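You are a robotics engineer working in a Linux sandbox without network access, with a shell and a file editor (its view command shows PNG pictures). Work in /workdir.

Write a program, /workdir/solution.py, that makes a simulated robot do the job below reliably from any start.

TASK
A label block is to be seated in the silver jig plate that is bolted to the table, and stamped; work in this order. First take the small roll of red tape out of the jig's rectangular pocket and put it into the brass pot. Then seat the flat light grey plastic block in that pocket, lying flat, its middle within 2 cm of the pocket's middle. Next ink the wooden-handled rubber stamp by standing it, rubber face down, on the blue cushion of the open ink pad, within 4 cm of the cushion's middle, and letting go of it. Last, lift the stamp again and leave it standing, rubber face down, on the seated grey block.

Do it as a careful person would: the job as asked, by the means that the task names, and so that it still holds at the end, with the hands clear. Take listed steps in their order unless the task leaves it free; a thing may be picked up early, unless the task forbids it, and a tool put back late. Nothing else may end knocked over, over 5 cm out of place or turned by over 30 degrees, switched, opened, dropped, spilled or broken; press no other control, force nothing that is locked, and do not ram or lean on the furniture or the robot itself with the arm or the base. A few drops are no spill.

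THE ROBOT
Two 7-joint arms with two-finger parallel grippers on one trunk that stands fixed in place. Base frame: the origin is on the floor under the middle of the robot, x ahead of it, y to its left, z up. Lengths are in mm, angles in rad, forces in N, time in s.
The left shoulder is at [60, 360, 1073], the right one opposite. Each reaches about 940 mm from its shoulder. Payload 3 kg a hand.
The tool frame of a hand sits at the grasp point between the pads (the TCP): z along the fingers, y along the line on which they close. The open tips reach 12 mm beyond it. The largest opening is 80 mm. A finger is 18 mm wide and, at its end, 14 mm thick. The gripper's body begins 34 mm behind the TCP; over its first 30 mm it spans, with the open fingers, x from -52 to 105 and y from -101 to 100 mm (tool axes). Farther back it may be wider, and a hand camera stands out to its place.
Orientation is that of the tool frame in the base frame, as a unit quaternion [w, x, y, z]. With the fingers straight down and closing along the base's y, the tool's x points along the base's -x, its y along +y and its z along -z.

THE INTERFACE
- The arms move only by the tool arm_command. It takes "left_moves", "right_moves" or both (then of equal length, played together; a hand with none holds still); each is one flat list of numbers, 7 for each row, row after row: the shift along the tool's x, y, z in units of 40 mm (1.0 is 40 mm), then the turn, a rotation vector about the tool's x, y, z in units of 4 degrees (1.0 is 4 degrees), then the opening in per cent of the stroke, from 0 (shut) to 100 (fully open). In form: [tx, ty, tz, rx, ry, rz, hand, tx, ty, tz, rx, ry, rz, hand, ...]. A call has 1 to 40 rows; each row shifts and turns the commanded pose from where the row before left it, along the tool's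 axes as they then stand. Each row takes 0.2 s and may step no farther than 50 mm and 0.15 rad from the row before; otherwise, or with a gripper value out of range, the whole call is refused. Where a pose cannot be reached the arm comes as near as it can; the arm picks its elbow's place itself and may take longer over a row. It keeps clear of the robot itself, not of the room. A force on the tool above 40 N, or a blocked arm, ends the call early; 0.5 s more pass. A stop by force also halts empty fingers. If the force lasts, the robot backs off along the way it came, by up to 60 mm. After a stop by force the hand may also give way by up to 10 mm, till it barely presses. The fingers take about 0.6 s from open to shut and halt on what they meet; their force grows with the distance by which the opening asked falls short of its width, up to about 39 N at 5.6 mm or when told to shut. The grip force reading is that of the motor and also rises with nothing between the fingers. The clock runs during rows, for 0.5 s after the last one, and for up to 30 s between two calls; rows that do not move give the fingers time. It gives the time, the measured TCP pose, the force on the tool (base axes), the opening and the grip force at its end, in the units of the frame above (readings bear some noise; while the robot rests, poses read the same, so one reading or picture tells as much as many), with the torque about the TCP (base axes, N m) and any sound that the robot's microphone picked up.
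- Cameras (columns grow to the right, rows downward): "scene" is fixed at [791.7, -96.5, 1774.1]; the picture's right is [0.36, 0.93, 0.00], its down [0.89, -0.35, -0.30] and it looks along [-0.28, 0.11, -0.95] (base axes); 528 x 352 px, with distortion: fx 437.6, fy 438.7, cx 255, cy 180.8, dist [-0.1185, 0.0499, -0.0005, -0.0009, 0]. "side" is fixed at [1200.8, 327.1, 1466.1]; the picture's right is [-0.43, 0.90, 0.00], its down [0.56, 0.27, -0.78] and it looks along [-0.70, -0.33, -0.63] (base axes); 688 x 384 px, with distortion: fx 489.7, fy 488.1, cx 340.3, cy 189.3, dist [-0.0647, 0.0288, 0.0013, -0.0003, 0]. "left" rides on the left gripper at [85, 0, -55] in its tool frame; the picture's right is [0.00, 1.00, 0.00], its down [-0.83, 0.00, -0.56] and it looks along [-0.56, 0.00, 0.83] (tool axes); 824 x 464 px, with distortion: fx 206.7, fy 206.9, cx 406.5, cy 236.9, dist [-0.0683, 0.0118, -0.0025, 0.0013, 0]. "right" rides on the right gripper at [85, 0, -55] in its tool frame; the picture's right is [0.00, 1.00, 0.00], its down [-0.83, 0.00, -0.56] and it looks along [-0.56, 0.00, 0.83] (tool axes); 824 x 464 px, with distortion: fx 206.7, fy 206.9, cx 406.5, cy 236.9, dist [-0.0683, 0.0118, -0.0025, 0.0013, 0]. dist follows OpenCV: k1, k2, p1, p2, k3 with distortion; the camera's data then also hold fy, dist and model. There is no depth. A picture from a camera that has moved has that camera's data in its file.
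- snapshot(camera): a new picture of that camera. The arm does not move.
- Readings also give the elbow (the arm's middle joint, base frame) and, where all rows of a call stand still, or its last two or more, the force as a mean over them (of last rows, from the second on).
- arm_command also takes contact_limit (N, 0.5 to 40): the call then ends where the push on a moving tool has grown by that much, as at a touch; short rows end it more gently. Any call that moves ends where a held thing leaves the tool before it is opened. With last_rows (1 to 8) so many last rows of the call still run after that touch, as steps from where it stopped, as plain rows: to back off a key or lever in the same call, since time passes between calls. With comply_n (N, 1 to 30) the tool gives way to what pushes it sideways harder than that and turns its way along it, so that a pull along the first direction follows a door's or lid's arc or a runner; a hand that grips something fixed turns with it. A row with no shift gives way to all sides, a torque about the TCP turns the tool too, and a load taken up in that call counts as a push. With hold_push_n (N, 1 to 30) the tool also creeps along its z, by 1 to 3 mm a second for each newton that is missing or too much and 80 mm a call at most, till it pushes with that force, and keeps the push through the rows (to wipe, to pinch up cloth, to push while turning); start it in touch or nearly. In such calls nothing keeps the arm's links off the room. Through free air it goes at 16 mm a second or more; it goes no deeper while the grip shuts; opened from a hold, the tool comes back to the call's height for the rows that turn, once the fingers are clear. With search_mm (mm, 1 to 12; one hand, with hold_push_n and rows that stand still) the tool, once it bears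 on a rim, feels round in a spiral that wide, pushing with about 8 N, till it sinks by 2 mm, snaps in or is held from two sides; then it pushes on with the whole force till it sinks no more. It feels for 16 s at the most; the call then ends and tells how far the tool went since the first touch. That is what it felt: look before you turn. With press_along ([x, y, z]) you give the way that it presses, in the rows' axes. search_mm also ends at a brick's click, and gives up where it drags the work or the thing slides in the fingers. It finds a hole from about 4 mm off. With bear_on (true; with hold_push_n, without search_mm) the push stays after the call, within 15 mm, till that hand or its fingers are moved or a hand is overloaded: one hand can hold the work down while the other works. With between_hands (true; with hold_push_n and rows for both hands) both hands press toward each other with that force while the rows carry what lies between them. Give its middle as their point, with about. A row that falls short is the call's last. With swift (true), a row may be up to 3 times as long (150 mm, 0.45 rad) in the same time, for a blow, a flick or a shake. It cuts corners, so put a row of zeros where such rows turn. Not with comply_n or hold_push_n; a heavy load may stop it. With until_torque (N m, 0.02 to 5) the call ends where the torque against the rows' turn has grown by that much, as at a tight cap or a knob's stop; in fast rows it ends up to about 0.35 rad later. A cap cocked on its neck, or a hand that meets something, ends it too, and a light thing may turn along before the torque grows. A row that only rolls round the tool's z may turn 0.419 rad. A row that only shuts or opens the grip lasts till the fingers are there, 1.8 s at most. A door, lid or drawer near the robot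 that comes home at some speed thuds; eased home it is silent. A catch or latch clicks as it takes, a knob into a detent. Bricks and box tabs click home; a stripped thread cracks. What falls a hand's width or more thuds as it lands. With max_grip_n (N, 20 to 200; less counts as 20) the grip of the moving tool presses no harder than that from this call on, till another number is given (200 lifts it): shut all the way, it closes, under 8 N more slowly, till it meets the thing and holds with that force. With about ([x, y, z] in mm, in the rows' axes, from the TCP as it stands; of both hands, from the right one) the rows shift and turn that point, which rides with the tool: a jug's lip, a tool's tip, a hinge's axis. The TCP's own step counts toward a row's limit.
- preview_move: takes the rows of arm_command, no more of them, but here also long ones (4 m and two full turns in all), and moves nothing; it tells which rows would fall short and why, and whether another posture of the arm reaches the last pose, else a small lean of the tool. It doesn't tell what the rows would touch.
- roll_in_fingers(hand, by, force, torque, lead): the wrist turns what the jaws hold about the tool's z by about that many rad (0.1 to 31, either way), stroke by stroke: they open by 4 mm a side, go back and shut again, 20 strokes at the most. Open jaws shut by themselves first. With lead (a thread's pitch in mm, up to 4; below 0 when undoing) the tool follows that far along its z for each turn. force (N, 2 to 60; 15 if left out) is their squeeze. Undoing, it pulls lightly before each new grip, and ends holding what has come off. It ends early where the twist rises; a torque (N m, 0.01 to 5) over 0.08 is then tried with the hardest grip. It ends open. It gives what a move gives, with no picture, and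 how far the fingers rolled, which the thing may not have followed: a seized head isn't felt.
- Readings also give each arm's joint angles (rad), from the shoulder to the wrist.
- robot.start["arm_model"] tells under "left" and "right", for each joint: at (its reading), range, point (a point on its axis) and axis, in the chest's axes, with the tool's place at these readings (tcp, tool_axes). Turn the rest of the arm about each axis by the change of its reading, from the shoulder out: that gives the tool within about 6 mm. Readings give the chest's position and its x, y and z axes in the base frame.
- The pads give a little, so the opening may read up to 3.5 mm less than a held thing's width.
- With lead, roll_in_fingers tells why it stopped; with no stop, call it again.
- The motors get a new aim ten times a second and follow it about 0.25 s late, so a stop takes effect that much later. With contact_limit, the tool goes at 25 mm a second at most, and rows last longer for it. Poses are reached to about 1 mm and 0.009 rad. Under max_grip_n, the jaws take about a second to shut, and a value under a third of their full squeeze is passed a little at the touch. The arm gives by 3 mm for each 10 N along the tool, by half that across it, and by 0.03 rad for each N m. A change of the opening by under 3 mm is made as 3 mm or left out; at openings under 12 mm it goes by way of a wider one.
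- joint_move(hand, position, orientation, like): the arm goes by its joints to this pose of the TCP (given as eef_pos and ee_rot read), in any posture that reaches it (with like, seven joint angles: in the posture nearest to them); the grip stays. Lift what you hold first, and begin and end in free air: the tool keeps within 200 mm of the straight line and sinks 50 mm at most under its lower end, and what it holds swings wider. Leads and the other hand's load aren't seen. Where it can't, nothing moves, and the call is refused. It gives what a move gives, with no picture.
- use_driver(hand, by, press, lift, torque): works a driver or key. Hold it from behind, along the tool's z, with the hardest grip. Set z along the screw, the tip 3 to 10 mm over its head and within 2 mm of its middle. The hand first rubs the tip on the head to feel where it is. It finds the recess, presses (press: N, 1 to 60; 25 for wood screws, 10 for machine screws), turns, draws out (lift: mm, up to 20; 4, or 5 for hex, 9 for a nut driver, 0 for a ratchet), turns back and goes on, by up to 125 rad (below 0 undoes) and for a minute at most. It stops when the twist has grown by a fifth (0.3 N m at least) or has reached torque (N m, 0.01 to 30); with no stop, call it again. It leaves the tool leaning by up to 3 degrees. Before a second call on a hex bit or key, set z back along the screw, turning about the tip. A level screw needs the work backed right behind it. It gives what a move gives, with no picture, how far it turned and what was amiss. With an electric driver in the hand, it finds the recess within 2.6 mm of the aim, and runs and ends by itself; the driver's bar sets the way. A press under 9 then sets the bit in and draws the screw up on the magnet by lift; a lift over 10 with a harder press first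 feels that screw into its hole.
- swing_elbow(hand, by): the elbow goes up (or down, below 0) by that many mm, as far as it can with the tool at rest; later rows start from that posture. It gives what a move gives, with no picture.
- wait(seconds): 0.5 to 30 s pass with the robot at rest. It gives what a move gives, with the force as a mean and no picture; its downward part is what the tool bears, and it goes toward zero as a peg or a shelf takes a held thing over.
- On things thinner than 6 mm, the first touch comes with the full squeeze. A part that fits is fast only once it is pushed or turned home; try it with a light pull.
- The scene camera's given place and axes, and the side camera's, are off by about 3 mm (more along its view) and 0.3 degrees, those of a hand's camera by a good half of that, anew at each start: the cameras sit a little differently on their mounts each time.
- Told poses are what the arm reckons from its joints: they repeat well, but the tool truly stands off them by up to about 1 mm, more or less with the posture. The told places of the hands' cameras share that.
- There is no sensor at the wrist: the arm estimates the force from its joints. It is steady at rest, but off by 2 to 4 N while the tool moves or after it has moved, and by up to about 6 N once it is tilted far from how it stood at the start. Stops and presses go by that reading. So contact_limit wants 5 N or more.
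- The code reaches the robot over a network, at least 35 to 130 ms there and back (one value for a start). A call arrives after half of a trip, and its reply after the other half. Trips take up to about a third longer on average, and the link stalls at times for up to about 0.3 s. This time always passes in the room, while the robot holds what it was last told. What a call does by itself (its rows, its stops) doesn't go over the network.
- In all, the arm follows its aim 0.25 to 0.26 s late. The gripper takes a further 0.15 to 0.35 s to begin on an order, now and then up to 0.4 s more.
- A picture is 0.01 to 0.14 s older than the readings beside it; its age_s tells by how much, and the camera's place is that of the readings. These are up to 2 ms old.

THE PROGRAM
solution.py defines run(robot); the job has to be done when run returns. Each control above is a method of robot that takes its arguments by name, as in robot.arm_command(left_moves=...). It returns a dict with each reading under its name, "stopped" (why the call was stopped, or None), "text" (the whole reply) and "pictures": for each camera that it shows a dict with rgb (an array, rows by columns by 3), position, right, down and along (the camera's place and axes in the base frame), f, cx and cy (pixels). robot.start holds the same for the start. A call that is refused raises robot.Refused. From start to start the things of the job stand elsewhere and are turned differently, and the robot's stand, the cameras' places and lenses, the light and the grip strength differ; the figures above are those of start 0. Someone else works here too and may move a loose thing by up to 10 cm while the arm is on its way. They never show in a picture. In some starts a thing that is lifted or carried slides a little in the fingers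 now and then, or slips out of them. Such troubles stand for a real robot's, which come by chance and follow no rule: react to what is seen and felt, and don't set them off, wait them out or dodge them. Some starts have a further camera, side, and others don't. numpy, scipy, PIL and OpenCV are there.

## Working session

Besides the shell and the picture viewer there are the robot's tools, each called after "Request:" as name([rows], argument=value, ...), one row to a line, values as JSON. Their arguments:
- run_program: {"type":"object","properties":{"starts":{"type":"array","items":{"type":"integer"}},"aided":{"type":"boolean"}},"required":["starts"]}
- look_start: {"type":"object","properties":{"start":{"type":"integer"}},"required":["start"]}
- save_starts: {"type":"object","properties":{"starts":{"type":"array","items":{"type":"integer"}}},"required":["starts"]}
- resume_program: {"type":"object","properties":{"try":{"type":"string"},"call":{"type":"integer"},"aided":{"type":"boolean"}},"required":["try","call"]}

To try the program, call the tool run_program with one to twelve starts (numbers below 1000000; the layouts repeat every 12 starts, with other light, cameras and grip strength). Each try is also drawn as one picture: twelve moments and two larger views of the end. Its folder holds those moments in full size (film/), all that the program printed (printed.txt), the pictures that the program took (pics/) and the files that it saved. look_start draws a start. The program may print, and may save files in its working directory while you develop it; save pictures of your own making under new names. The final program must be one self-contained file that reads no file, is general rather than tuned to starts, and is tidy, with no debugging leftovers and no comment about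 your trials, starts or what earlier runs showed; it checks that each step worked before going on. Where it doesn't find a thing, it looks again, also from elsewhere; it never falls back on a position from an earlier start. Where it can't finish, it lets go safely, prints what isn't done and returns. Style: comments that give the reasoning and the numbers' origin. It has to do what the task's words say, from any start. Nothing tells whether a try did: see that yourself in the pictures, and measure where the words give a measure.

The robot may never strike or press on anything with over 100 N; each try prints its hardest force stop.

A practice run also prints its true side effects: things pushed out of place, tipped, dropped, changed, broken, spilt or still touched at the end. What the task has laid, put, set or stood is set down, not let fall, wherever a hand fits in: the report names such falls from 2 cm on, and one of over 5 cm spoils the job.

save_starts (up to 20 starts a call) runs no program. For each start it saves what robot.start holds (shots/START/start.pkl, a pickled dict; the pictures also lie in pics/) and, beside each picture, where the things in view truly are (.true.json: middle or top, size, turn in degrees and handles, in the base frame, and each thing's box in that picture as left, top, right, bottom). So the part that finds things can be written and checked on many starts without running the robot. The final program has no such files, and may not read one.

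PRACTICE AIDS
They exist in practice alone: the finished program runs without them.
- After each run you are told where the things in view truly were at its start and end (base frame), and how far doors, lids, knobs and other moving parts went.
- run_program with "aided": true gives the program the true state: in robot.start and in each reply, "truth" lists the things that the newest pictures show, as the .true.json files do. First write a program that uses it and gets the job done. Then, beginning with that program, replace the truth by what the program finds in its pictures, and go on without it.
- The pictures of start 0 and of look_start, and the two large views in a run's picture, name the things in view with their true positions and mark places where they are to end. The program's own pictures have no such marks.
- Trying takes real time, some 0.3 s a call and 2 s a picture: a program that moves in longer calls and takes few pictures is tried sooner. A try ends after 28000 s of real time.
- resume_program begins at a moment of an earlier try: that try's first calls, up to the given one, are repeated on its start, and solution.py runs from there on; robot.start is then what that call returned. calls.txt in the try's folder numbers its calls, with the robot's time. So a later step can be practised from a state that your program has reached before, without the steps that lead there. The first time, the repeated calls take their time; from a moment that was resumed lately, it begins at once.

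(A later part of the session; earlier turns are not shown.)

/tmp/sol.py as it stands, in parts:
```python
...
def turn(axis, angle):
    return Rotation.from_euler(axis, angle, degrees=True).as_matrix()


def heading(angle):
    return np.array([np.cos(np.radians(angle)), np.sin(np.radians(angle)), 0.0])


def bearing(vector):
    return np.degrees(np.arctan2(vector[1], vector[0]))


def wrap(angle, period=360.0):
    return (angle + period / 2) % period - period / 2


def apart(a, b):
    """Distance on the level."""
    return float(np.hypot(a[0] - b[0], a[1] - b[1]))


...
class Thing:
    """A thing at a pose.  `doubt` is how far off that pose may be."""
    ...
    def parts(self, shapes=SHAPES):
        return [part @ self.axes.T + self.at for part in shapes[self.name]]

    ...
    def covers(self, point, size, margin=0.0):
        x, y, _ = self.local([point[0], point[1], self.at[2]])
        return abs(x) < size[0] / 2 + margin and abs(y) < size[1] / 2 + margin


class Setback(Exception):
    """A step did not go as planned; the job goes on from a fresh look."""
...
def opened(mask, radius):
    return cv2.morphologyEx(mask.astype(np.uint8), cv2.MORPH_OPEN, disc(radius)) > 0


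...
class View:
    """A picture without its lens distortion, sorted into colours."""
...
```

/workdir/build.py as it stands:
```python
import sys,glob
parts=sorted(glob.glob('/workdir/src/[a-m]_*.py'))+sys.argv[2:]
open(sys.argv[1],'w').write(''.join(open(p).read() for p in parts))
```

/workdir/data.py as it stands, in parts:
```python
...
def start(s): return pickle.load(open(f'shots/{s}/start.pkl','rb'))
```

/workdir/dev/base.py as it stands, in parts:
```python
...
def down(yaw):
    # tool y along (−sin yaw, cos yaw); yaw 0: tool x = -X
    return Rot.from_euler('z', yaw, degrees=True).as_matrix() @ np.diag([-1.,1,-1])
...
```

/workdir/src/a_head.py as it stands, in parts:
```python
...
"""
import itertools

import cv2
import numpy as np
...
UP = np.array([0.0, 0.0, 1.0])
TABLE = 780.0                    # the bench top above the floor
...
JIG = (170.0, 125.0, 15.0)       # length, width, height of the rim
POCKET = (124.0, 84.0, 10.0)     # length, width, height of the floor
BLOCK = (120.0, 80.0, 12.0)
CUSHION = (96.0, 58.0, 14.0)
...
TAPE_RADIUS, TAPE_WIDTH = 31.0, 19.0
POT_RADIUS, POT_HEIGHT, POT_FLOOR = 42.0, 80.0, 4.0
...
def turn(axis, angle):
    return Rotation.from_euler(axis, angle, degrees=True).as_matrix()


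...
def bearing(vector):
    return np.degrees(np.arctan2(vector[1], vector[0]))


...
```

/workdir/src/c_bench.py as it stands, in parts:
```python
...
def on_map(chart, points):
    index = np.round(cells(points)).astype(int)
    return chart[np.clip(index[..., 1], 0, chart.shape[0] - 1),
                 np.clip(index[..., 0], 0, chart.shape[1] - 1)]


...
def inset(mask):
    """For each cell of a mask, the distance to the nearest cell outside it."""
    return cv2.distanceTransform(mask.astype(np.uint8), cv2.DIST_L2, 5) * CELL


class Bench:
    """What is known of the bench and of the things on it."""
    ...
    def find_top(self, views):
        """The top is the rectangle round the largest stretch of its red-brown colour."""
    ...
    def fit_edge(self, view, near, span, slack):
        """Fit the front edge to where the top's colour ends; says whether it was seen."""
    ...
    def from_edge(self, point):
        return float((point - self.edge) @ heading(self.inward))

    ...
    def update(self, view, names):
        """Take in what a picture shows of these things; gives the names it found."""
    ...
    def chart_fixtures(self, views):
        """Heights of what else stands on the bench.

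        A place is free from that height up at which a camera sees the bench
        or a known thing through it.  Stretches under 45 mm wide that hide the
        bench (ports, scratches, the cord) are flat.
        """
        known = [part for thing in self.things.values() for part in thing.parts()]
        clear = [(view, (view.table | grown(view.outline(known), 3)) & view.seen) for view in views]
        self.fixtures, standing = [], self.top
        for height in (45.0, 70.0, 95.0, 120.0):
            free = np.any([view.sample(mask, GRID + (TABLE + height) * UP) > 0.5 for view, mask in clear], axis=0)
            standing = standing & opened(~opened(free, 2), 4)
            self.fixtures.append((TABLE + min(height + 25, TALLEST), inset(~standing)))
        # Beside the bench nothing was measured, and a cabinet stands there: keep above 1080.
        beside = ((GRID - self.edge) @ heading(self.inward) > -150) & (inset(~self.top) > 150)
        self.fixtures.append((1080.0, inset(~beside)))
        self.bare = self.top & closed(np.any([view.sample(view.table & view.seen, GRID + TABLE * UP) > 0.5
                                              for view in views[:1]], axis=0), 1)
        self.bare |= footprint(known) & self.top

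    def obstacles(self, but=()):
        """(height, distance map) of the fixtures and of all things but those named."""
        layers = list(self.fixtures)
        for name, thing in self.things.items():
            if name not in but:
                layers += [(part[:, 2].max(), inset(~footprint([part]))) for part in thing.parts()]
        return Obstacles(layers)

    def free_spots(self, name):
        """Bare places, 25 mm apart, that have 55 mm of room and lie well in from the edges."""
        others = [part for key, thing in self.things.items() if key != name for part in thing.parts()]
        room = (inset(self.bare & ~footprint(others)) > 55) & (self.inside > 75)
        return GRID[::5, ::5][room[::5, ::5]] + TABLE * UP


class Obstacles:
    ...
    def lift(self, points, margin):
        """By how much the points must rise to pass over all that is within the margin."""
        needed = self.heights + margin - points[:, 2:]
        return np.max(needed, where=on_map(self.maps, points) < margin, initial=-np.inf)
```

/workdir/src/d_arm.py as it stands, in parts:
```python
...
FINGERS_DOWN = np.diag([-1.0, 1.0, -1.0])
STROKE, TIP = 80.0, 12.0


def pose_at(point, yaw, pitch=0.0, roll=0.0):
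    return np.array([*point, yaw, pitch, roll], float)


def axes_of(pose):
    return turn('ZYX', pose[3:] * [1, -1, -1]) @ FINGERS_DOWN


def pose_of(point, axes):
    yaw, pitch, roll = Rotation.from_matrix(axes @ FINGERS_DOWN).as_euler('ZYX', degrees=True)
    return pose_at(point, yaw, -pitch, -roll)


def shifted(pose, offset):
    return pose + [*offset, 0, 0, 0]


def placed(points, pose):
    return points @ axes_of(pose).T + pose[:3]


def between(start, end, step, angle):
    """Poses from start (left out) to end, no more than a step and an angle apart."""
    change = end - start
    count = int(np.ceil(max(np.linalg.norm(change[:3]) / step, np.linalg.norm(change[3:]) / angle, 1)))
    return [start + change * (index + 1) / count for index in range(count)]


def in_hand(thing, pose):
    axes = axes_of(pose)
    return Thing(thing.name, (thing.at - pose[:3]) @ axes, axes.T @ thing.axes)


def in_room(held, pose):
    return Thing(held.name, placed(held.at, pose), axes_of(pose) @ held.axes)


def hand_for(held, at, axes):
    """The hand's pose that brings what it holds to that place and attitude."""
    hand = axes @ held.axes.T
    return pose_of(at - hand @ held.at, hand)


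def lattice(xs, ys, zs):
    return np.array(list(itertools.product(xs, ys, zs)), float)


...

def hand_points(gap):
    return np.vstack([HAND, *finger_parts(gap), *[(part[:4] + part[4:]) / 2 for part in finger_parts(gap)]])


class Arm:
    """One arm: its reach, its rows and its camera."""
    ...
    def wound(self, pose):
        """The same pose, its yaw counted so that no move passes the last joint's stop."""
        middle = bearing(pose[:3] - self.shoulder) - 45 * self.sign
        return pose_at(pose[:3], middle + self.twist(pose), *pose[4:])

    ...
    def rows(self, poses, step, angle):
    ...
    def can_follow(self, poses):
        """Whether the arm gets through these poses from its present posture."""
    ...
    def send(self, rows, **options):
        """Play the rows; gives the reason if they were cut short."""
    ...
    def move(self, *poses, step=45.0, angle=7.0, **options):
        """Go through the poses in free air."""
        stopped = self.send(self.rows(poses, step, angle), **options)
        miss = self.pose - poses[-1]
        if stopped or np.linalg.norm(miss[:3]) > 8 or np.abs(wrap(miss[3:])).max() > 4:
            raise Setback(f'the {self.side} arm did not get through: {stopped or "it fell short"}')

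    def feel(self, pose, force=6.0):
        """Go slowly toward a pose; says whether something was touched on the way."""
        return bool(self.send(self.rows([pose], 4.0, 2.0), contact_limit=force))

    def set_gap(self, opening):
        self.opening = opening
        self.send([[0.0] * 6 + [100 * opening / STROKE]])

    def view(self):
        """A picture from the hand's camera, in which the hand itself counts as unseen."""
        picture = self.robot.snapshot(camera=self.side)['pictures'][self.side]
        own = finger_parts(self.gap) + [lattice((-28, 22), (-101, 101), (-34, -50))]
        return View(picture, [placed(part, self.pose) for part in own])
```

View /tmp/a.png

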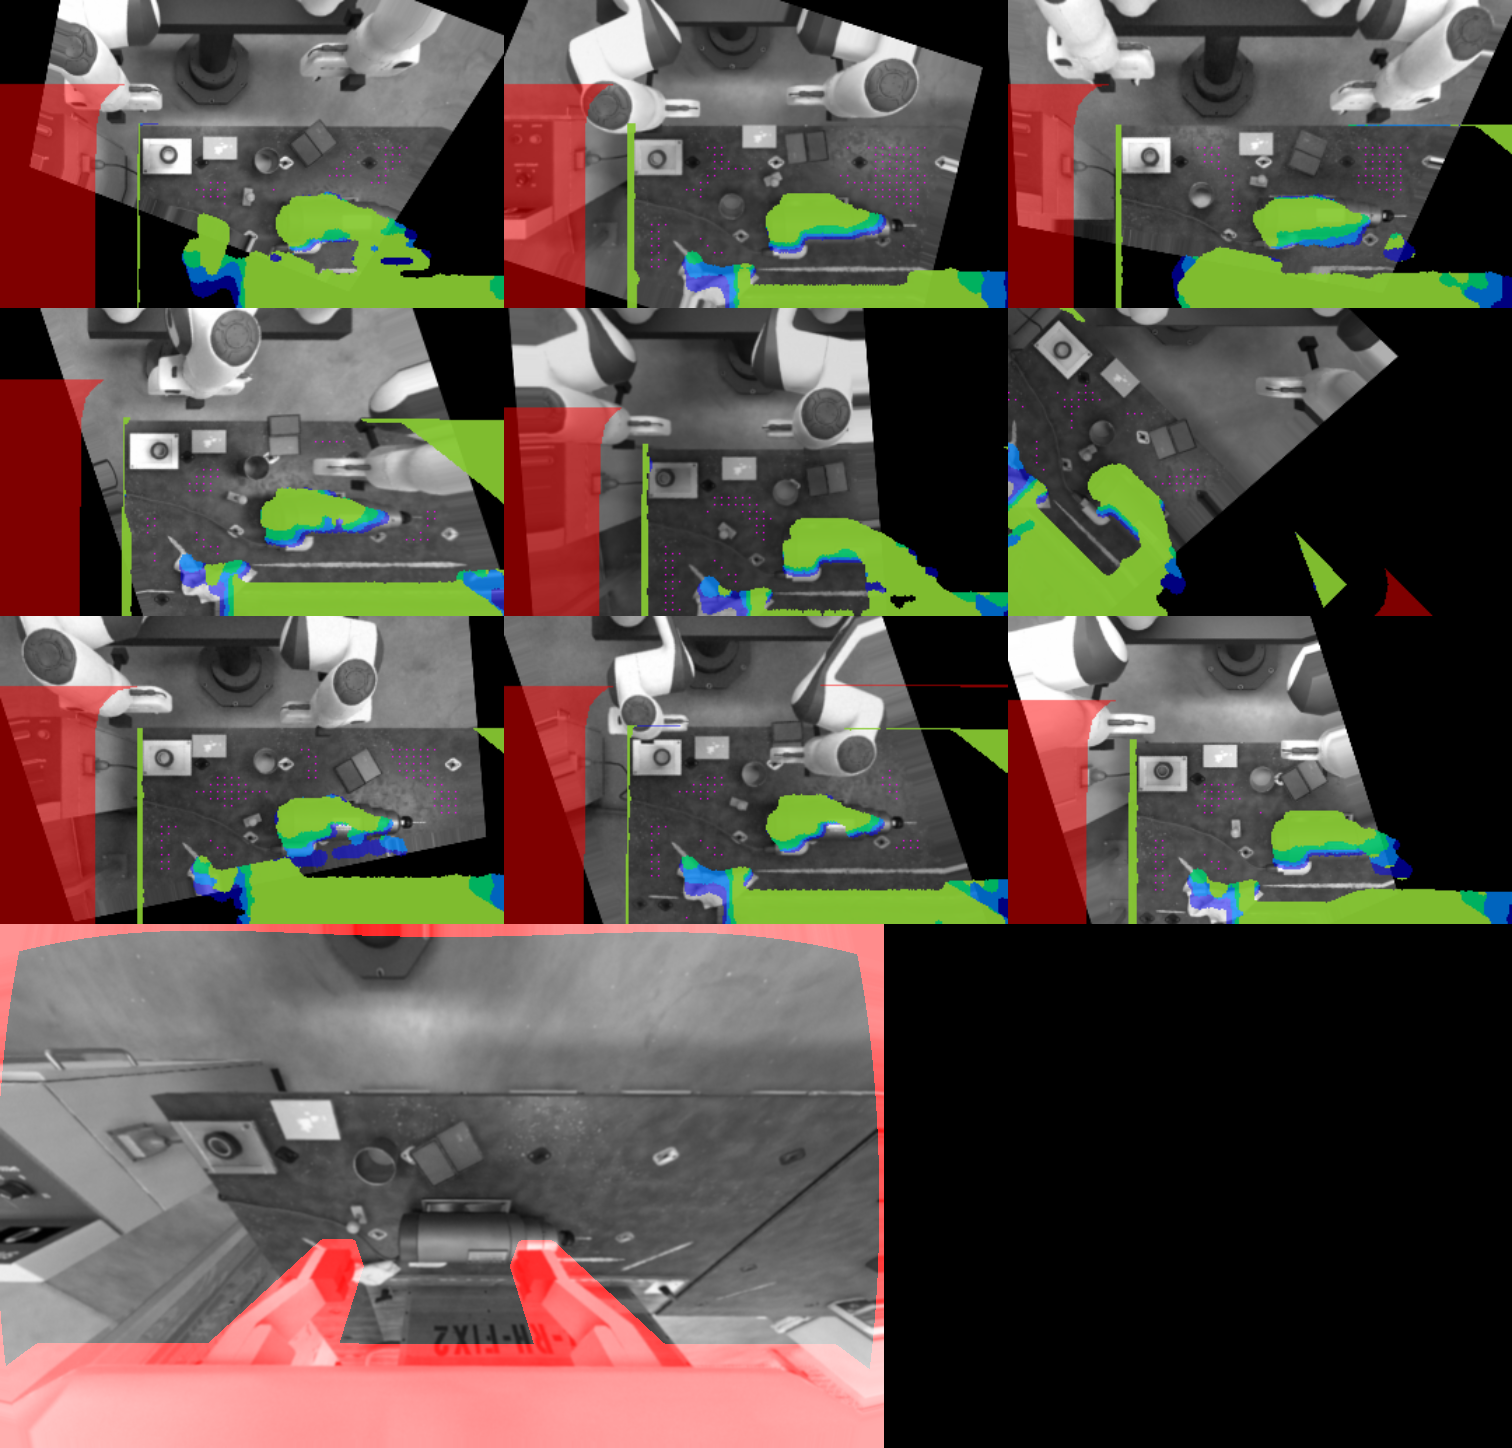

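```bash
cd /workdir && python3 - <<'E'
p='src/c_bench.py'; s=open(p).read()
s=s.replace("self.fixtures, standing = [], self.top\n","self.fixtures, standing = [], self.inside > 20\n")
s=s.replace("standing = standing & opened(~opened(free, 2), 4)","standing = opened(standing & ~opened(free, 2), 4)")
s=s.replace("heading(self.inward) > -150) & (inset(~self.top) > 150)","heading(self.inward) > -110) & (inset(~self.top) > 140)")
open(p,'w').write(s)
p='src/d_arm.py'; s=open(p).read()
s=s.replace("lattice((-28, 22), (-101, 101), (-34, -50))","lattice((-28, 15), (-101, 101), (-34, -50))")
open(p,'w').write(s)
E
cat > src/e_plan.py <<'E'

# ---------------------------------------------------------------- planning

HOVER = 60.0   # the hand looks once more from this far above a grip
MARGIN = 9.0   # the least clearance: a picture's error and the maps' coarseness


def strain(arm, pose, points, obstacles):
    """How awkward a pose is, or None where it is out of reach or in something's way."""
    slack, twist = min(arm.slack(pose), arm.slack(shifted(pose, HOVER * UP))), abs(arm.twist(pose))
    if slack < 5 or twist > 152:
        return None
    clearance = obstacles.clearance(placed(points, pose))
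    if clearance < MARGIN:
        return None
    return max(35 - slack, 0) + 1.5 * max(30 - clearance, 0) + 0.3 * max(twist - 110, 0)


def effort(start, end):
    """The cost of a move, on the scale of `strain`."""
    change = np.abs(end - start)
    return 0.02 * np.linalg.norm(change[:3]) + 0.05 * change[3] + 0.1 * change[4:].sum()


def ranked(arm, options, points, obstacles):
    """The possible ones of (cost, pose, note), with their strain added, cheapest first."""
    result = []
    for cost, pose, note in options:
        pose = arm.wound(pose)
        extra = strain(arm, pose, points, obstacles)
        if extra is not None:
            result.append((cost + extra, pose, note))
    return sorted(result, key=lambda option: option[0])


def taut(heights):
    """The lowest string that passes over all these heights."""
    heights, index = np.array(heights), np.arange(len(heights))
    for first, last in itertools.combinations(index, 2):
        span = index[first:last + 1]
        heights[span] = np.maximum(heights[span], np.interp(span, (first, last), heights[[first, last]]))
    return heights


def route(arm, bench, start, goal):
    """Poses that lead straight up, over or round what is in the way, and straight down.

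    A load is carried low, so that it takes no harm if it slips, and over the bench.
    """
    held, points = arm.held, hand_points(arm.gap)
    obstacles = bench.obstacles(but=[held.name] if held else [], with_top=True)
    margin, detours = 25.0, [0]
    if held:
        points = np.vstack([points, *held.parts()])
        margin, detours = 15.0, [0, 50, -50, 100, -100, 160, -160]
    across = heading(bearing(goal - start) + 90)
    best, best_cost = None, np.inf
    for detour in detours:
        via = shifted((start + goal) / 2, detour * across)
        path = np.array([start, *between(start, via, 25.0, 7.0), *between(via, goal, 25.0, 7.0)])
        needed = np.array([pose[2] + obstacles.lift(placed(points, pose), margin) for pose in path])
        needed = np.max([needed, np.append(needed[1:], 0), np.append(0, needed[:-1])], axis=0)
        needed[[0, -1]] = np.maximum(needed[[0, -1]], (start[2], goal[2]))
        path[:, 2] = taut(np.maximum(needed, TABLE))
        cost = 3 * path[:, 2].mean() + 0.4 * (apart(start, via) + apart(via, goal))
        cost += 1000 * (min(arm.slack(pose) for pose in path) < 3)
        if detour:
            cost += 1000 * (on_map(bench.inside, placed(held.at, via)) < 50)
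        if cost < best_cost:
            best, best_cost = path, cost
    return [*best, goal]


# Each of these yields (cost, the hand's pose, the thing as it would lie in the hand).

YAWS = range(0, 360, 15)


def grips_on_flat_tape(tape):
    """From outside, leaning by 30 degrees, so that a quarter turn stands it on edge with
    the hand still off the bench.  The fingers' lowest corners stay 6 mm above its underside."""
    for yaw in YAWS:
        pose = pose_at(tape.at + 12 * UP, yaw, 30)
        pose[:3] -= 5 * heading(yaw)
        yield 0.0, pose, in_hand(Thing('tape', tape.at, turn('z', yaw)), pose)


def grips_on_standing_tape(tape):
    """By its faces, near the top of its wall: so it reaches the pot's floor while the
    gripper's body is still above the rim.  The ring is round, so any lean gives the same hold."""
    held = Thing('tape', (0, 0, 26), turn('x', 90))
    for side, pitch in itertools.product((90, -90), (0, 15, -15, 30, -30)):
        pose = pose_at(tape.at, bearing(tape.axes[:, 2]) + side, pitch)
        yield 0.2 * abs(pitch), shifted(pose, -axes_of(pose) @ held.at), held


def grips_on_standing_stamp(stamp):
    """By the round knob, from any side; leaning the hand adds up to 105 mm of reach."""
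    for yaw, pitch in itertools.product(YAWS, (0, 15, -15, 30, -30, 45, -45, -55)):
        pose = pose_at(stamp.at + (KNOB - 2) * UP, yaw, pitch)
        yield 0.3 * abs(pitch), pose, in_hand(stamp, pose)


def grips_on_lying_stamp(stamp):
    """By the knob, leaning so that a quarter turn stands it up."""
    knob = stamp.at + stamp.axes @ ((KNOB - 2) * UP)
    for side, pitch in ((0, -35), (0, -45), (180, 35)):
        pose = pose_at(knob + 3 * UP, bearing(stamp.axes[:, 2]) + side, pitch)
        yield 0.5 * abs(pitch + 45), pose, in_hand(stamp, pose)


# Each of these yields (cost, the hand's pose with the thing set down, None).

def places_on_edge(held, spots):
    """The tape on edge.  The closing line stays level, and a tilt in the fingers is undone."""
    tilt = np.degrees(np.arctan2(held.axes[0, 2], -held.axes[2, 2]))  # 30 as gripped flat
    pitches = [wrap(tilt - 90, 180)] if abs(held.axes[1, 2]) < 0.5 else [0, 15, 30]
    for (cost, spot), yaw, pitch in itertools.product(spots, range(0, 360, 30), pitches):
        pose = pose_at(spot + TAPE_RADIUS * UP, yaw, max(pitch, -64))
        yield cost + 0.2 * max(pitch, 0), shifted(pose, -axes_of(pose) @ held.at), None


def places_in_pot(held, pot):
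    """The fingers' roots have 5 mm of room in the mouth, so the hand may lean but little."""
    for yaw, pitch in itertools.product(YAWS, (0, 6, -6, 12, -12)):
        pose = pose_at(pot.at + (POT_FLOOR + TAPE_RADIUS) * UP, yaw, pitch)
        yield 2.0 * abs(pitch), shifted(pose, -axes_of(pose) @ held.at), None


def places_on_face(held, base, size):
    """The stamp on the cushion or the block, its whole rubber 4 mm in from the face's edges."""
    top = base.at + size[2] * UP
    for angle in (0, 10, -10, 20, -20, 30, -30, 45, -45, 60, -60, 90):
        reach = np.abs(turn('z', angle)[:2, :2]) @ (31, 16)
        room = np.array(size[:2]) / 2 - reach - 4
        if room.min() < 0:
            continue
        for flip, along, across in itertools.product((0, 180), (0, 1, -1), (0, 1, -1)):
            offset = np.minimum(room, (18, 10)) * (along, across)
            at = top + base.axes @ [*offset, 0]
            yield (0.25 * abs(angle) + 1.2 * np.linalg.norm(offset),
                   hand_for(held, at, turn('z', base.yaw + angle + flip)), None)


def places_on_bench(held, spots):
    for (cost, spot), yaw in itertools.product(spots, range(0, 360, 30)):
        yield cost, hand_for(held, spot, turn('z', yaw)), None

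E
cat > src/f_job.py <<'E'

# ---------------------------------------------------------------- the job

NAMES = ('pad', 'jig', 'block', 'pot', 'tape', 'stamp')


class Job:
    def __init__(self, robot):
        self.robot, self.bench = robot, Bench()
        self.things = self.bench.things
        self.arms = [Arm(robot, 'right'), Arm(robot, 'left')]
        self.busy = None  # the arm that is out over the bench
        self.seated = self.inked = False

    # -- getting about and looking

    def rest_pose(self, arm):
        """Off to its own side and above the cabinet, out of the scene camera's way."""
        side = self.bench.inward + 42 * arm.sign
        place = arm.shoulder + 400 * heading(side)
        return arm.wound(pose_at((place[0], place[1], 1150.0), self.bench.inward + 20 * arm.sign))

    def travel(self, arm, goal):
        """Bring one arm to a pose; the other is put out of the way first."""
        if self.busy is not arm:
            self.retire()
        self.busy = arm
        arm.move(*route(arm, self.bench, arm.pose, goal))

    def retire(self):
        arm, self.busy = self.busy, None
        if arm:
            arm.move(*route(arm, self.bench, arm.pose, self.rest_pose(arm)))

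    def scene(self):
        return View(self.robot.snapshot(camera='scene')['pictures']['scene'])

    def begin(self):
        self.bench.find_top([View(self.robot.start['pictures']['scene'])])
        for arm in self.arms:
            rest = self.rest_pose(arm)
            arm.opening = STROKE
            arm.move(shifted(arm.pose, max(rest[2] - arm.pose[2], 0) * UP), rest)
        views = [self.scene()] + [arm.view() for arm in self.arms]
        self.bench.find_top(views)
        self.bench.update(views[0], NAMES)
        self.bench.chart_fixtures(views)

    def survey(self):
        """Find all the loose things anew; what the scene camera misses, the hands look for."""
        self.retire()
        loose = [name for name in NAMES if name != 'jig' or name not in self.things]
        missing = set(loose) - self.bench.update(self.scene(), loose)
        print('missing', missing)

    def look(self, arm, *needed):
        """Refresh what the hand's camera shows; the needed things must be among it."""
        view = arm.view()
        names = [name for name in NAMES if name in needed or name not in ('jig', 'block')]
        if arm.held:
            names = [name for name in names if name != arm.held.name]
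        missing = set(needed) - self.bench.update(view, names)
        if missing:
            raise Setback(f'the {" and ".join(sorted(missing))} is not where it was')
        return view

    def hover_over(self, plan, *needed):
        """Go above the planned pose and look; plan anew till the plan holds at close range."""
        arm, pose, note = plan()
        for _ in range(4):
            self.travel(arm, shifted(pose, HOVER * UP))
            view = self.look(arm, *needed)
            last, (arm, pose, note) = arm, plan()
            change = shifted(pose, HOVER * UP) - arm.pose
            if arm is last and np.linalg.norm(change[:3]) < 25 and np.abs(change[3:]).max() < 20:
                return arm, pose, note
        raise Setback('things do not stay where they are')

    # -- picking up and setting down

    def plan_transfer(self, name, grips, places):
        """The best arm and grip for which there is also a place, or None."""
        obstacles = self.bench.obstacles(but=[name, *self.beneath(name)])
        plans = []
        for arm in self.arms:
            options = ((cost + effort(arm.pose, arm.wound(pose)), pose, held)
                       for cost, pose, held in grips(self.things[name]))
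            best = np.inf
            for cost, pose, held in ranked(arm, options, hand_points(STROKE), obstacles):
                if cost > best + 10:
                    break
                ends = self.rank_places(arm, pose, held, places, obstacles)
                if ends:
                    best = min(best, cost + ends[0][0])
                    plans.append((cost + ends[0][0], arm, pose, held, ends[0][1]))
        for _, arm, pose, held, end in sorted(plans, key=lambda plan: plan[0])[:8]:
            above, above_end = shifted(pose, HOVER * UP), shifted(end, HOVER * UP)
            if arm.can_follow([above, pose, above, above_end, end]):
                return arm, pose, held
        return None

    def beneath(self, name):
        """The things in or on which this one is."""
        at = self.things[name].at
        return [key for key, size in (('jig', JIG), ('pad', CUSHION), ('block', BLOCK))
                if key in self.things and self.things[key].covers(at, size)]

    def rank_places(self, arm, start, held, places, obstacles):
        options = ((cost + effort(start, arm.wound(pose)), pose, note) for cost, pose, note in places(held))
        gap = 2 * TAPE_RADIUS + 16 if held.name == 'tape' and abs(held.axes[1, 2]) < 0.5 else 50.0
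        return ranked(arm, options, hand_points(gap), obstacles)
E
python3 - <<'E'
p='/workdir/src/c_bench.py'; s=open(p).read()
s=s.replace('''    def obstacles(self, but=()):
        """(height, distance map) of the fixtures and of all things but those named."""
        layers = list(self.fixtures)
''','''    def obstacles(self, but=(), with_top=False):
        """The fixtures and all things but those named."""
        layers = self.fixtures + [(TABLE, inset(~self.top))] * with_top
''')
open(p,'w').write(s)
E
```

```text
(no output)
```

```bash
cd /workdir && python3 - <<'E'
p='src/a_head.py'; s=open(p).read()
s=s.replace('''    return Rotation.from_euler(axis, angle, degrees=True).as_matrix()
''','''    c, s = math.cos(math.radians(angle)), math.sin(math.radians(angle))
    return np.array({'x': ((1, 0, 0), (0, c, -s), (0, s, c)),
                     'y': ((c, 0, s), (0, 1, 0), (-s, 0, c)),
                     'z': ((c, -s, 0), (s, c, 0), (0, 0, 1))}[axis])
''').replace("import itertools\n","import itertools\nimport math\n")
s=s.replace("return np.degrees(np.arctan2(vector[1], vector[0]))","return math.degrees(math.atan2(vector[1], vector[0]))")
open(p,'w').write(s)
p='src/d_arm.py'; s=open(p).read()
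s=s.replace("return turn('ZYX', pose[3:] * [1, -1, -1]) @ FINGERS_DOWN","return turn('z', pose[3]) @ turn('y', -pose[4]) @ turn('x', -pose[5]) @ FINGERS_DOWN")
s=s.replace('''    yaw, pitch, roll = Rotation.from_matrix(axes @ FINGERS_DOWN).as_euler('ZYX', degrees=True)
    return pose_at(point, yaw, -pitch, -roll)
''','''    lean = axes @ FINGERS_DOWN
    return pose_at(point, bearing(lean[:, 0]), bearing((np.hypot(*lean[:2, 0]), lean[2, 0])),
                   -bearing((lean[2, 2], lean[2, 1])))
''')
s=s.replace("def hand_points(gap):","@functools.lru_cache\ndef hand_points(gap):")
open(p,'w').write(s)
p='src/a_head.py'; s=open(p).read()
s=s.replace("import itertools\n","import functools\nimport itertools\n")
open(p,'w').write(s)
p='src/e_plan.py'; s=open(p).read()
a=s.index("def ranked"); b=s.index("def taut")
s=s[:a]+'''def ranked(arm, start, options, gap, obstacles, spread=15.0):
    """The possible ones of (cost, pose, note), cheapest first, with the move from
    start and their strain added; those dearer than the best by the spread are left out."""
    options = [(cost, arm.wound(pose), note) for cost, pose, note in options]
    options = sorted(((cost + effort(start, pose), pose, note) for cost, pose, note in options), key=cost_of)
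    result, best = [], np.inf
    for cost, pose, note in options:
        if cost > best + spread:
            break
        extra = strain(arm, pose, hand_points(gap), obstacles)
        if extra is not None:
            result.append((cost + extra, pose, note))
            best = min(best, cost + extra)
    return sorted(result, key=cost_of)


'''+s[b:]
s=s.replace("def strain(",'''def cost_of(option):
    return option[0]


def strain(''')
s=s.replace("held, points = arm.held, hand_points(arm.gap)","held, points = arm.held, hand_points(round(arm.gap))")
s+='''
def views_from_above(point):
    """The camera 190 mm straight above a point, where it sees no side faces of what lies there.
    It looks 34 degrees toward the fingers, so the hand leans the other way."""
    for yaw in range(0, 360, 30):
        pose = pose_at(point + 190 * UP, yaw, -18)
        yield 0.0, shifted(pose, -axes_of(pose) @ CAMERA), None


def presses_on(block, spot):
    """Both fingertips on the block about a spot, as far apart as it has room for."""
    for angle, pitch in itertools.product(range(0, 360, 30), (0, 15, 30)):
        room = np.array(BLOCK[:2]) / 2 - np.abs(spot) - 12
        gap = min(2 * np.min(room / np.maximum(np.abs(heading(angle + 90)[:2]), 0.01)) - 14, 72)
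        drop = TIP * np.cos(np.radians(pitch)) + 9 * np.sin(np.radians(pitch))
        at = block.at + block.axes @ [*spot, 0] + (BLOCK[2] + drop) * UP
        yield 0.2 * (72 - gap) + 0.5 * pitch, pose_at(at, block.yaw + angle, pitch), round(gap)


class Scoop:
    """The hand that holds the block by its faces, fingers sloping down along a heading."""

    def __init__(self, arm, inward, slope):
        self.angles = (inward - 90 * arm.sign, 0.0, -(90 - slope) * arm.sign)
        self.arm, self.inward = arm, heading(inward)
        self.along = self.inward * np.cos(np.radians(slope)) - UP * np.sin(np.radians(slope))
        self.above = self.inward * np.sin(np.radians(slope)) + UP * np.cos(np.radians(slope))

    def with_tip(self, point, gap):
        """The pose that has the lower fingertip's inner edge at a point."""
        return self.arm.wound(pose_at(point - TIP * self.along + gap / 2 * self.above, *self.angles))

    def with_far_edge(self, point, bite):
        """The pose that has the held block's lower far edge at a point."""
        return self.with_tip(point - (BLOCK[1] - bite) * self.along, BLOCK[2])

'''
open(p,'w').write(s)
p='src/d_arm.py'; s=open(p).read()
s=s.replace("STROKE, TIP = 80.0, 12.0\n","STROKE, TIP = 80.0, 12.0\nCAMERA = np.array([85.0, 0.0, -55.0])\n")
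open(p,'w').write(s)
E
cat > src/f_job.py <<'E'

# ---------------------------------------------------------------- the job

NAMES = ('pad', 'jig', 'block', 'pot', 'tape', 'stamp')
OVERHANG = 26.0  # of the block's 80 mm: its middle stays 14 mm on the bench
BITE = 19.0      # how far the lower finger reaches under it, 7 mm short of the bench


class Job:
    def __init__(self, robot):
        self.robot, self.bench = robot, Bench()
        self.things = self.bench.things
        self.arms = [Arm(robot, 'right'), Arm(robot, 'left')]
        self.busy = None  # the arm that is out over the bench
        self.seated = self.inked = False

    # -- getting about and looking

    def rest_pose(self, arm):
        """Off to its own side and above the cabinet, out of the scene camera's way."""
        place = arm.shoulder + 400 * heading(self.bench.inward + 42 * arm.sign)
        return arm.wound(pose_at((place[0], place[1], 1150.0), self.bench.inward + 20 * arm.sign))

    def travel(self, arm, goal):
        """Bring one arm to a pose; the other is put out of the way first."""
        if self.busy is not arm:
            self.retire()
        self.busy = arm
        arm.move(*route(arm, self.bench, arm.pose, goal))

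    def retire(self):
        arm, self.busy = self.busy, None
        if arm:
            arm.move(*route(arm, self.bench, arm.pose, self.rest_pose(arm)))

    def scene(self):
        return View(self.robot.snapshot(camera='scene')['pictures']['scene'])

    def begin(self):
        self.bench.find_top([View(self.robot.start['pictures']['scene'])])
        for arm in self.arms:
            rest = self.rest_pose(arm)
            arm.opening = STROKE
            arm.move(shifted(arm.pose, max(rest[2] - arm.pose[2], 0) * UP), rest)
        views = [self.scene()] + [arm.view() for arm in self.arms]
        self.bench.find_top(views)
        self.bench.update(views[0], NAMES)
        self.bench.chart_fixtures(views)

    def survey(self):
        """Find all the loose things anew; what the scene camera misses, the hands look for."""
        self.retire()
        loose = [name for name in NAMES if name != 'jig' or name not in self.things]
        missing = set(loose) - self.bench.update(self.scene(), loose)
        print('missing', missing)

    def look(self, arm, *needed):
        """Refresh what the hand's camera shows; the needed things must be among it."""
        view = arm.view()
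        names = [name for name in NAMES if name in needed or name not in ('jig', 'block')]
        if arm.held:
            names.remove(arm.held.name)
        missing = set(needed) - self.bench.update(view, names)
        if missing:
            raise Setback(f'the {" and ".join(sorted(missing))} is not where it was')
        return view

    def choose(self, options, gap, but=(), arms=None, lift=0.0):
        """The cheapest (arm, pose, note) that an arm does get to."""
        obstacles, options = self.bench.obstacles(but), list(options)
        found = [(cost, arm, pose, note) for arm in arms or self.arms
                 for cost, pose, note in ranked(arm, arm.pose, options, gap, obstacles)]
        for _, arm, pose, note in sorted(found, key=cost_of)[:8]:
            if arm.can_follow([shifted(pose, lift * UP), pose]):
                return arm, pose, note
        raise Setback('no pose of a hand is free and in reach')

    def look_down(self, point, *needed):
        arm, pose, _ = self.choose(views_from_above(point), STROKE)
        self.travel(arm, pose)
        return self.look(arm, *needed)

    def hover_over(self, plan, height, *needed):
        """Go above the planned pose and look; plan anew till the plan holds at close range."""
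        arm, pose, note = plan()
        for _ in range(4):
            self.travel(arm, shifted(pose, height * UP))
            self.look(arm, *needed)
            last, (arm, pose, note) = arm, plan()
            change = shifted(pose, height * UP) - arm.pose
            if arm is last and np.linalg.norm(change[:3]) < 20 and np.abs(change[3:]).max() < 10:
                arm.move(shifted(pose, height * UP))
                return arm, pose, note
        raise Setback('things do not stay where they are')

    # -- the tape and the stamp: picking up and setting down

    def beneath(self, point):
        """The flat things in or on which a point is."""
        return [key for key, size in (('jig', JIG), ('pad', CUSHION), ('block', BLOCK))
                if key in self.things and self.things[key].covers(point, size)]

    def plan_transfer(self, name, grips, places, target):
        """The best (arm, pose, hold) for a grip after which there is also a place, or None."""
        thing = self.things[name]
        here = self.bench.obstacles(but=[name, *self.beneath(thing.at)])
        there = self.bench.obstacles(but=[name, *target])
        plans, best = [], np.inf
        for arm in self.arms:
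            for cost, pose, held in ranked(arm, arm.pose, grips(thing), STROKE, here, spread=np.inf):
                if cost > best:
                    break
                for extra, end, _ in ranked(arm, pose, places(held), letting_go(held), there, spread=0)[:1]:
                    best = min(best, cost + extra)
                    plans.append((cost + extra, arm, pose, held, end))
        for _, arm, pose, held, end in sorted(plans, key=cost_of)[:10]:
            above, above_end = shifted(pose, HOVER * UP), shifted(end, HOVER * UP)
            if arm.can_follow([above, pose, above, above_end, end]):
                return arm, pose, held
        return None

    def spots_toward(self, name, goal):
        """(cost, place) of bare places on the way to a goal, for the arm nearest to it to go on from."""
        shoulder = min((arm.shoulder for arm in self.arms), key=lambda point: apart(point, goal))
        start = self.things[name].at
        spots = [(0.03 * (apart(spot, start) + apart(spot, goal)) + max(apart(spot, shoulder) - 760, 0), spot)
                 for spot in self.bench.free_spots(name)]
        return sorted(spots, key=cost_of)[:25]

    def transfer(self, name, goal, places):
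        """Take the tape or the stamp a step toward its goal.

        Where it can't go there in one grip (the tape lies flat, or no arm
        reaches both ends) it is stood on a bare place on the way.
        """
        def plan():
            thing, at = self.things[name], self.things[goal].at
            spots = self.spots_toward(name, at)
            if name == 'tape':
                grips = grips_on_flat_tape if thing.upright else grips_on_standing_tape
                ways = [(places, [goal])] * (not thing.upright)
                ways.append((lambda held: places_on_edge(held, spots), []))
            else:
                grips = grips_on_standing_stamp if thing.upright else grips_on_lying_stamp
                ways = [(places, [goal, *self.beneath(at)]), (lambda held: places_on_bench(held, spots), [])]
            for way, target in ways:
                found = self.plan_transfer(name, grips, way, target)
                if found:
                    return found[0], found[1], (found[2], way, target)
            raise Setback(f'no hand can take the {name} on')

        arm, pose, (held, way, target) = self.hover_over(plan, HOVER, name)
        self.pick(arm, pose, held)
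        self.set_down(arm, way, target)
        self.look(arm, *[name] * (goal != 'pot' or not target))

    def pick(self, arm, pose, held):
        arm.set_gap(STROKE if grip_width(held) > 25 else 60.0)
        if arm.feel(pose, 10.0):
            raise Setback(f'the hand met something on its way down to the {held.name}')
        arm.set_gap(0.0)
        if abs(arm.gap - grip_width(held)) > 6:
            raise Setback(f'the fingers did not close on the {held.name}')
        arm.held = held
        arm.move(shifted(arm.pose, 20 * UP), step=10.0)

    def set_down(self, arm, places, target):
        name = arm.held.name
        # Over the pot the tape has to clear the rim; elsewhere it is kept close to where it goes.
        height = POT_HEIGHT + 12 if 'pot' in target else 25.0
        needed = [key for key in target if key in ('pot', 'pad')]

        def plan():
            return self.choose(places(arm.held), letting_go(arm.held), [name, *target], [arm], height)

        for _ in range(3):
            _, pose, _ = self.hover_over(plan, height, *needed)
            arm.feel(shifted(pose, -6 * UP))
            print('   down', arm.pose[2] - pose[2], arm.reading['stopped'])
            if arm.pose[2] < pose[2] + 7:
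                break
            arm.move(shifted(pose, height * UP), step=15.0)
        else:
            raise Setback(f'the {name} catches on something on its way down')
        self.things[name] = in_room(arm.held, arm.pose)
        self.things[name].doubt = 8.0
        arm.set_gap(arm.gap + 7 if 'pot' in target else letting_go(arm.held))
        arm.held = None
        arm.move(shifted(arm.pose, max(height, HOVER) * UP), step=15.0)

    # -- the block

    def station(self):
        """Where on the front edge the block is to overhang, and the arm that takes it there."""
        bench, block = self.bench, self.things['block']
        obstacles = bench.obstacles(but=['block'])
        yaw = block.yaw + wrap(bench.inward + 90 - block.yaw, 180)
        foot = block.at + heading(bench.inward) * (BLOCK[1] / 2 - OVERHANG - bench.from_edge(block.at))
        foot[2] = TABLE
        rim = lattice(np.linspace(-60, 60, 9), np.linspace(-40, 40, 5), [1.0])
        options = []
        for arm, offset in itertools.product(self.arms, range(-240, 250, 10)):
            goal = Thing('block', foot + offset * heading(bench.inward + 90), turn('z', yaw))
            poses = [Scoop(arm, bench.inward, 25).with_far_edge(goal.at + 40 * heading(bench.inward), BITE),
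                     Scoop(arm, bench.inward, 45).with_far_edge(self.things['jig'].at + 40 * heading(bench.inward), BITE)]
            room = [obstacles.clearance(rim @ turn('z', block.yaw + share * (yaw - block.yaw)).T
                                        + block.at + share * (goal.at - block.at)) for share in np.linspace(0, 1, 9)]
            if (min(arm.slack(pose) for pose in poses) > 15 and min(room) >= min(room[0], 10) - 5.5 and room[-1] > 0
                    and obstacles.clearance(placed(hand_points(40), poses[0])) > MARGIN):
                options.append((0.1 * abs(offset) + max(12 - room[-1], 0) - 0.01 * arm.slack(poses[1]), arm, goal))
        if not options:
            raise Setback('the block has no free way to the edge')
        return min(options, key=cost_of)[1:]

    def slide(self, goal, spot):
        """Press on the block and draw it along: the pads hold it better than the bench does."""
        def plan():
            block = self.things['block']
            obstacles = self.bench.obstacles(but=['block', 'jig'])
            options = []
            for cost, pose, gap in presses_on(block, spot):
                grip = in_hand(block, pose)
                end = hand_for(grip, (*goal.at[:2], block.at[2]), goal.axes)
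                options.append((cost, pose, (gap, end)))
            for arm in self.arms:
                pass
            return self.choose([option for option in options
                                if obstacles.clearance(placed(hand_points(option[2][0]), option[2][1])) > MARGIN],
                               72, ['block', 'jig'], lift=HOVER)

        arm, pose, (gap, end) = self.hover_over(plan, HOVER, 'block')
        arm.set_gap(gap)
        arm.move(shifted(pose, 15 * UP))
        if not arm.feel(shifted(pose, -5 * UP)):
            raise Setback('the fingers did not meet the block')
        print('   touch', arm.pose[2] - pose[2])
        change = [*(end - pose)[:2], 0, wrap(end[3] - pose[3]), 0, 0]
        self.rub(arm, [arm.pose + change])
        arm.move(shifted(arm.pose, 30 * UP), step=15.0)
        self.things['block'] = Thing('block', goal.at, goal.axes, doubt=15.0)

    def rub(self, arm, poses):
        """Go through the poses while pressing down with 6 N."""
        downward = (-UP @ axes_of(arm.pose)).tolist()
        stopped = arm.send(arm.rows(poses, 5.0, 3.0), hold_push_n=6.0, press_along=downward)
        if stopped:
            raise Setback(f'the block does not slide: {stopped}')

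    def bring_block_to_edge(self):
        """The block is as wide as the hand opens and too flat to take from above,
        so it is drawn over the bench's edge to be taken by its faces."""
        for _ in range(6):
            block = self.things['block']
            view = self.look_down(block.at + max(30 - self.bench.from_edge(block.at), 0) * heading(self.bench.inward), 'block')
            block = self.things['block']
            if not self.bench.fit_edge(view, block.at, 200.0, 25.0):
                raise Setback('the edge of the bench is not in sight')
            arm, goal = self.station()
            change = goal.at - block.at
            print('   station', change, wrap(goal.yaw - block.yaw))
            if (abs(change @ heading(self.bench.inward)) < 3 and np.linalg.norm(change) < 12
                    and abs(wrap(goal.yaw - block.yaw)) < 3):
                return arm
            # The fingers press on the half that stays on the bench.
            self.slide(goal, np.array([0.0, 8 * np.sign(goal.axes[:, 1] @ heading(self.bench.inward))]))
        raise Setback('the block does not follow the fingers')

    def scoop(self, arm):
        block = self.things['block']
        inward = self.bench.inward + wrap(block.yaw + 90 - self.bench.inward, 180)
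        hand, gap = Scoop(arm, inward, 25), 40.0
        far_edge = block.at + BLOCK[1] / 2 * hand.inward
        under = hand.with_tip(far_edge - (BLOCK[1] - BITE) * hand.inward - 14 * UP, gap)
        before = shifted(under, -35 * hand.along)
        if self.busy is not arm:
            self.retire()
        arm.set_gap(gap)
        self.travel(arm, shifted(before, -10 * hand.inward + 50 * UP))
        arm.move(shifted(before, -10 * hand.inward), before, step=20.0)
        if arm.feel(under, 8.0) or arm.feel(hand.with_far_edge(far_edge, BITE), 10.0):
            raise Setback('the finger met something under the block')
        arm.set_gap(0.0)
        if abs(arm.gap - BLOCK[2]) > 4:
            raise Setback('the fingers did not close on the block')
        arm.held = Thing('block', (0, 0, TIP - BITE + BLOCK[1] / 2), turn('x', 90))
        arm.held.at -= arm.held.axes[:, 2] * BLOCK[2] / 2
        arm.move(shifted(arm.pose, 25 * UP + 30 * hand.inward), step=10.0)

    def lay_in(self, arm):
        jig = self.things['jig']
        hand = Scoop(arm, self.bench.inward + wrap(jig.yaw + 90 - self.bench.inward, 180), 45)
        far_edge = jig.at + (BLOCK[1] / 2 - 1.5) * hand.inward + POCKET[2] * UP
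        pose = hand.with_far_edge(far_edge, BITE)
        self.travel(arm, shifted(pose, 25 * UP))
        arm.move(shifted(pose, 25 * UP))
        arm.view()
        arm.feel(shifted(pose, -5 * UP))
        print('   lay', arm.pose[2] - pose[2], arm.reading['stopped'])
        gap = 48.0
        arm.set_gap(gap)
        arm.held = None
        for slope, reach in ((30, 66), (20, 70), (13, 74), (11, 78)):
            tip = far_edge + reach * (np.sin(np.radians(slope)) * UP - np.cos(np.radians(slope)) * hand.inward)
            arm.feel(hand.with_tip(tip, gap))
        arm.move(shifted(arm.pose, -18 * hand.inward), step=4.0)
        arm.move(shifted(arm.pose, -10 * hand.inward + 60 * UP), step=20.0)
        self.things['block'] = Thing('block', jig.at + POCKET[2] * UP, jig.axes, doubt=5.0)

    def settle_block(self):
        block = self.things['block']
        self.look_down(block.at)
        arm, pose, gap = self.choose([option for option in presses_on(block, np.zeros(2))
                                      if abs(wrap(option[1][3] - block.yaw, 180)) == 60], 72, ['block', 'jig'], lift=HOVER)
        self.travel(arm, shifted(pose, 25 * UP))
        arm.set_gap(gap)
        arm.feel(shifted(pose, -5 * UP))
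        print('   seat', arm.pose[2] - pose[2])
        if arm.pose[2] > pose[2] + 2:
            start = arm.pose
            self.rub(arm, [shifted(start, block.axes @ offset) for offset in
                           ((0, 6, 0), (6, 6, 0), (6, -6, 0), (-6, -6, 0), (-6, 6, 0), (0, 0, 0))])
            print('   seat', arm.pose[2] - pose[2])
        self.seated = arm.pose[2] < pose[2] + 2
        arm.move(shifted(arm.pose, 30 * UP), step=15.0)

    def seat_block(self):
        self.look_down(self.things['jig'].at, 'jig')
        arm = self.bring_block_to_edge()
        self.scoop(arm)
        self.lay_in(arm)
        self.settle_block()

    # -- the whole

    def stands_on(self, base, size):
        stamp = self.things['stamp']
        return stamp.upright and self.things[base].covers(stamp.at, size, -16)

    def step(self):
        """Do the next thing that is still to do; says whether all is done."""
        things = self.things
        if apart(things['tape'].at, things['pot'].at) > POT_RADIUS:
            self.transfer('tape', 'pot', lambda held: places_in_pot(held, things['pot']))
        elif not self.seated:
            self.seat_block()
        elif not self.inked:
            self.transfer('stamp', 'pad', lambda held: places_on_face(held, things['pad'], CUSHION))
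            self.inked = self.stands_on('pad', CUSHION)
        elif not self.stands_on('block', BLOCK):
            self.transfer('stamp', 'block', lambda held: places_on_face(held, things['block'], BLOCK))
        else:
            return True
        return False


def run(robot):
    job = Job(robot)
    job.begin()
    for _ in range(8):
        if job.step():
            break
    job.retire()
E
cat >> src/e_plan.py <<'E'

def grip_width(held):
    if held.name == 'tape':
        return TAPE_WIDTH if abs(held.axes[1, 2]) > 0.5 else 2 * TAPE_RADIUS
    return 30.0 if held.name == 'stamp' else BLOCK[2]


def letting_go(held):
    """The opening with which the fingers leave a thing."""
    return min(grip_width(held) + 30, STROKE)

E
cat > src/z_debug.py <<'E'

# ======================= debug only
import time as _time
np.set_printoptions(precision=1, suppress=True, linewidth=220)
_TN = {'tape': 'insulating tape', 'pot': 'brass oil pot', 'block': 'plastic test coupon', 'jig': 'pocket of the coupon jig', 'stamp': 'rubber stamp', 'pad': 'ink pad'}
_S = {'truth': [], 'n': 0, 't': 0}
def _true(name):
    for t in _S['truth'] or []:
        if t['name'] == _TN[name] and (('top' in t) == (name in ('jig', 'pad'))): return t
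class _Robot:
    def __init__(s, robot): s.r = robot; s.start = robot.start; s.Refused = robot.Refused; _S['truth'] = robot.start.get('truth')
    def __getattr__(s, k):
        f = getattr(s.r, k)
        def g(**kw):
            r = f(**kw); _S['n'] += 1; _S['t'] = r.get('time_s', _S['t'])
            if k == 'snapshot':
                _S['truth'] = r.get('truth')
                for n in _TN:
                    t = _true(n)
                    if t:
                        c = np.array(t.get('centre', t.get('top'))); o = _S.get(n)
                        if o is None or np.linalg.norm(o - c) > 1.5: print(f"      true {n} {c} yaw {t['yaw']:.0f} tilt {t.get('tilt', 0):.0f}  [{_S['n']}]"); _S[n] = c
            if k == 'preview_move' and 'fall short' in r['text']: print('      preview:', r['text'][:160])
            if r.get('stopped') and 'as much as was asked' not in r['stopped']: print('      STOP', _S['n'], r['stopped'])
            if k == 'arm_command' and 'sound' in r['text'].lower(): print('      SOUND', _S['n'], [l for l in r['text'].split('\n') if 'sound' in l.lower()])
            return r
        return g
_update = Bench.update
def _upd(self, view, names):
    old = dict(self.things); found = _update(self, view, names); out = ''
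    for n in names:
        th = self.things.get(n)
        if th is not None and th is not old.get(n):
            t = _true(n); out += f' | {n}'
            if t:
                c = np.array(t.get('centre', t.get('top'))); mid = th.at + th.axes @ [0, 0, 39 if n == 'stamp' else 0]
                out += f" e{(mid - c)[:2]}" + (f" {wrap(th.yaw - t['yaw'], 180):.1f}d" if n not in ('pot', 'tape') else '')
            else: out += f' {th.at}'
            out += f" q{getattr(th, 'overlap', 0):.2f} ±{th.doubt:.0f}" + ('' if th.upright else ' LYING')
    print(f"    see[{_S['n']}]{out}")
    return found
Bench.update = _upd
def _trace(cls, name):
    f = getattr(cls, name)
    def g(self, *a, **k):
        t0 = _time.process_time()
        print(f"  > {name} [{_S['n']}] t={_S['t']:.0f}", *[x.side if isinstance(x, Arm) else x for x in a if isinstance(x, (str, np.ndarray, Arm, list))])
        return f(self, *a, **k)
    setattr(cls, name, g)
for _n in ('transfer', 'pick', 'set_down', 'slide', 'scoop', 'lay_in', 'settle_block', 'survey'): _trace(Job, _n)
_run = run
def run(robot):
    try: _run(_Robot(robot))
    except Exception:
        import traceback; print(traceback.format_exc()[-900:])
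    print('END t', _S['t'], 'calls', _S['n'], 'cpu', round(_time.process_time()))
E
python3 build.py solution.py src/z_debug.py && python3 -c "import solution"
```

```text
(no output)
```

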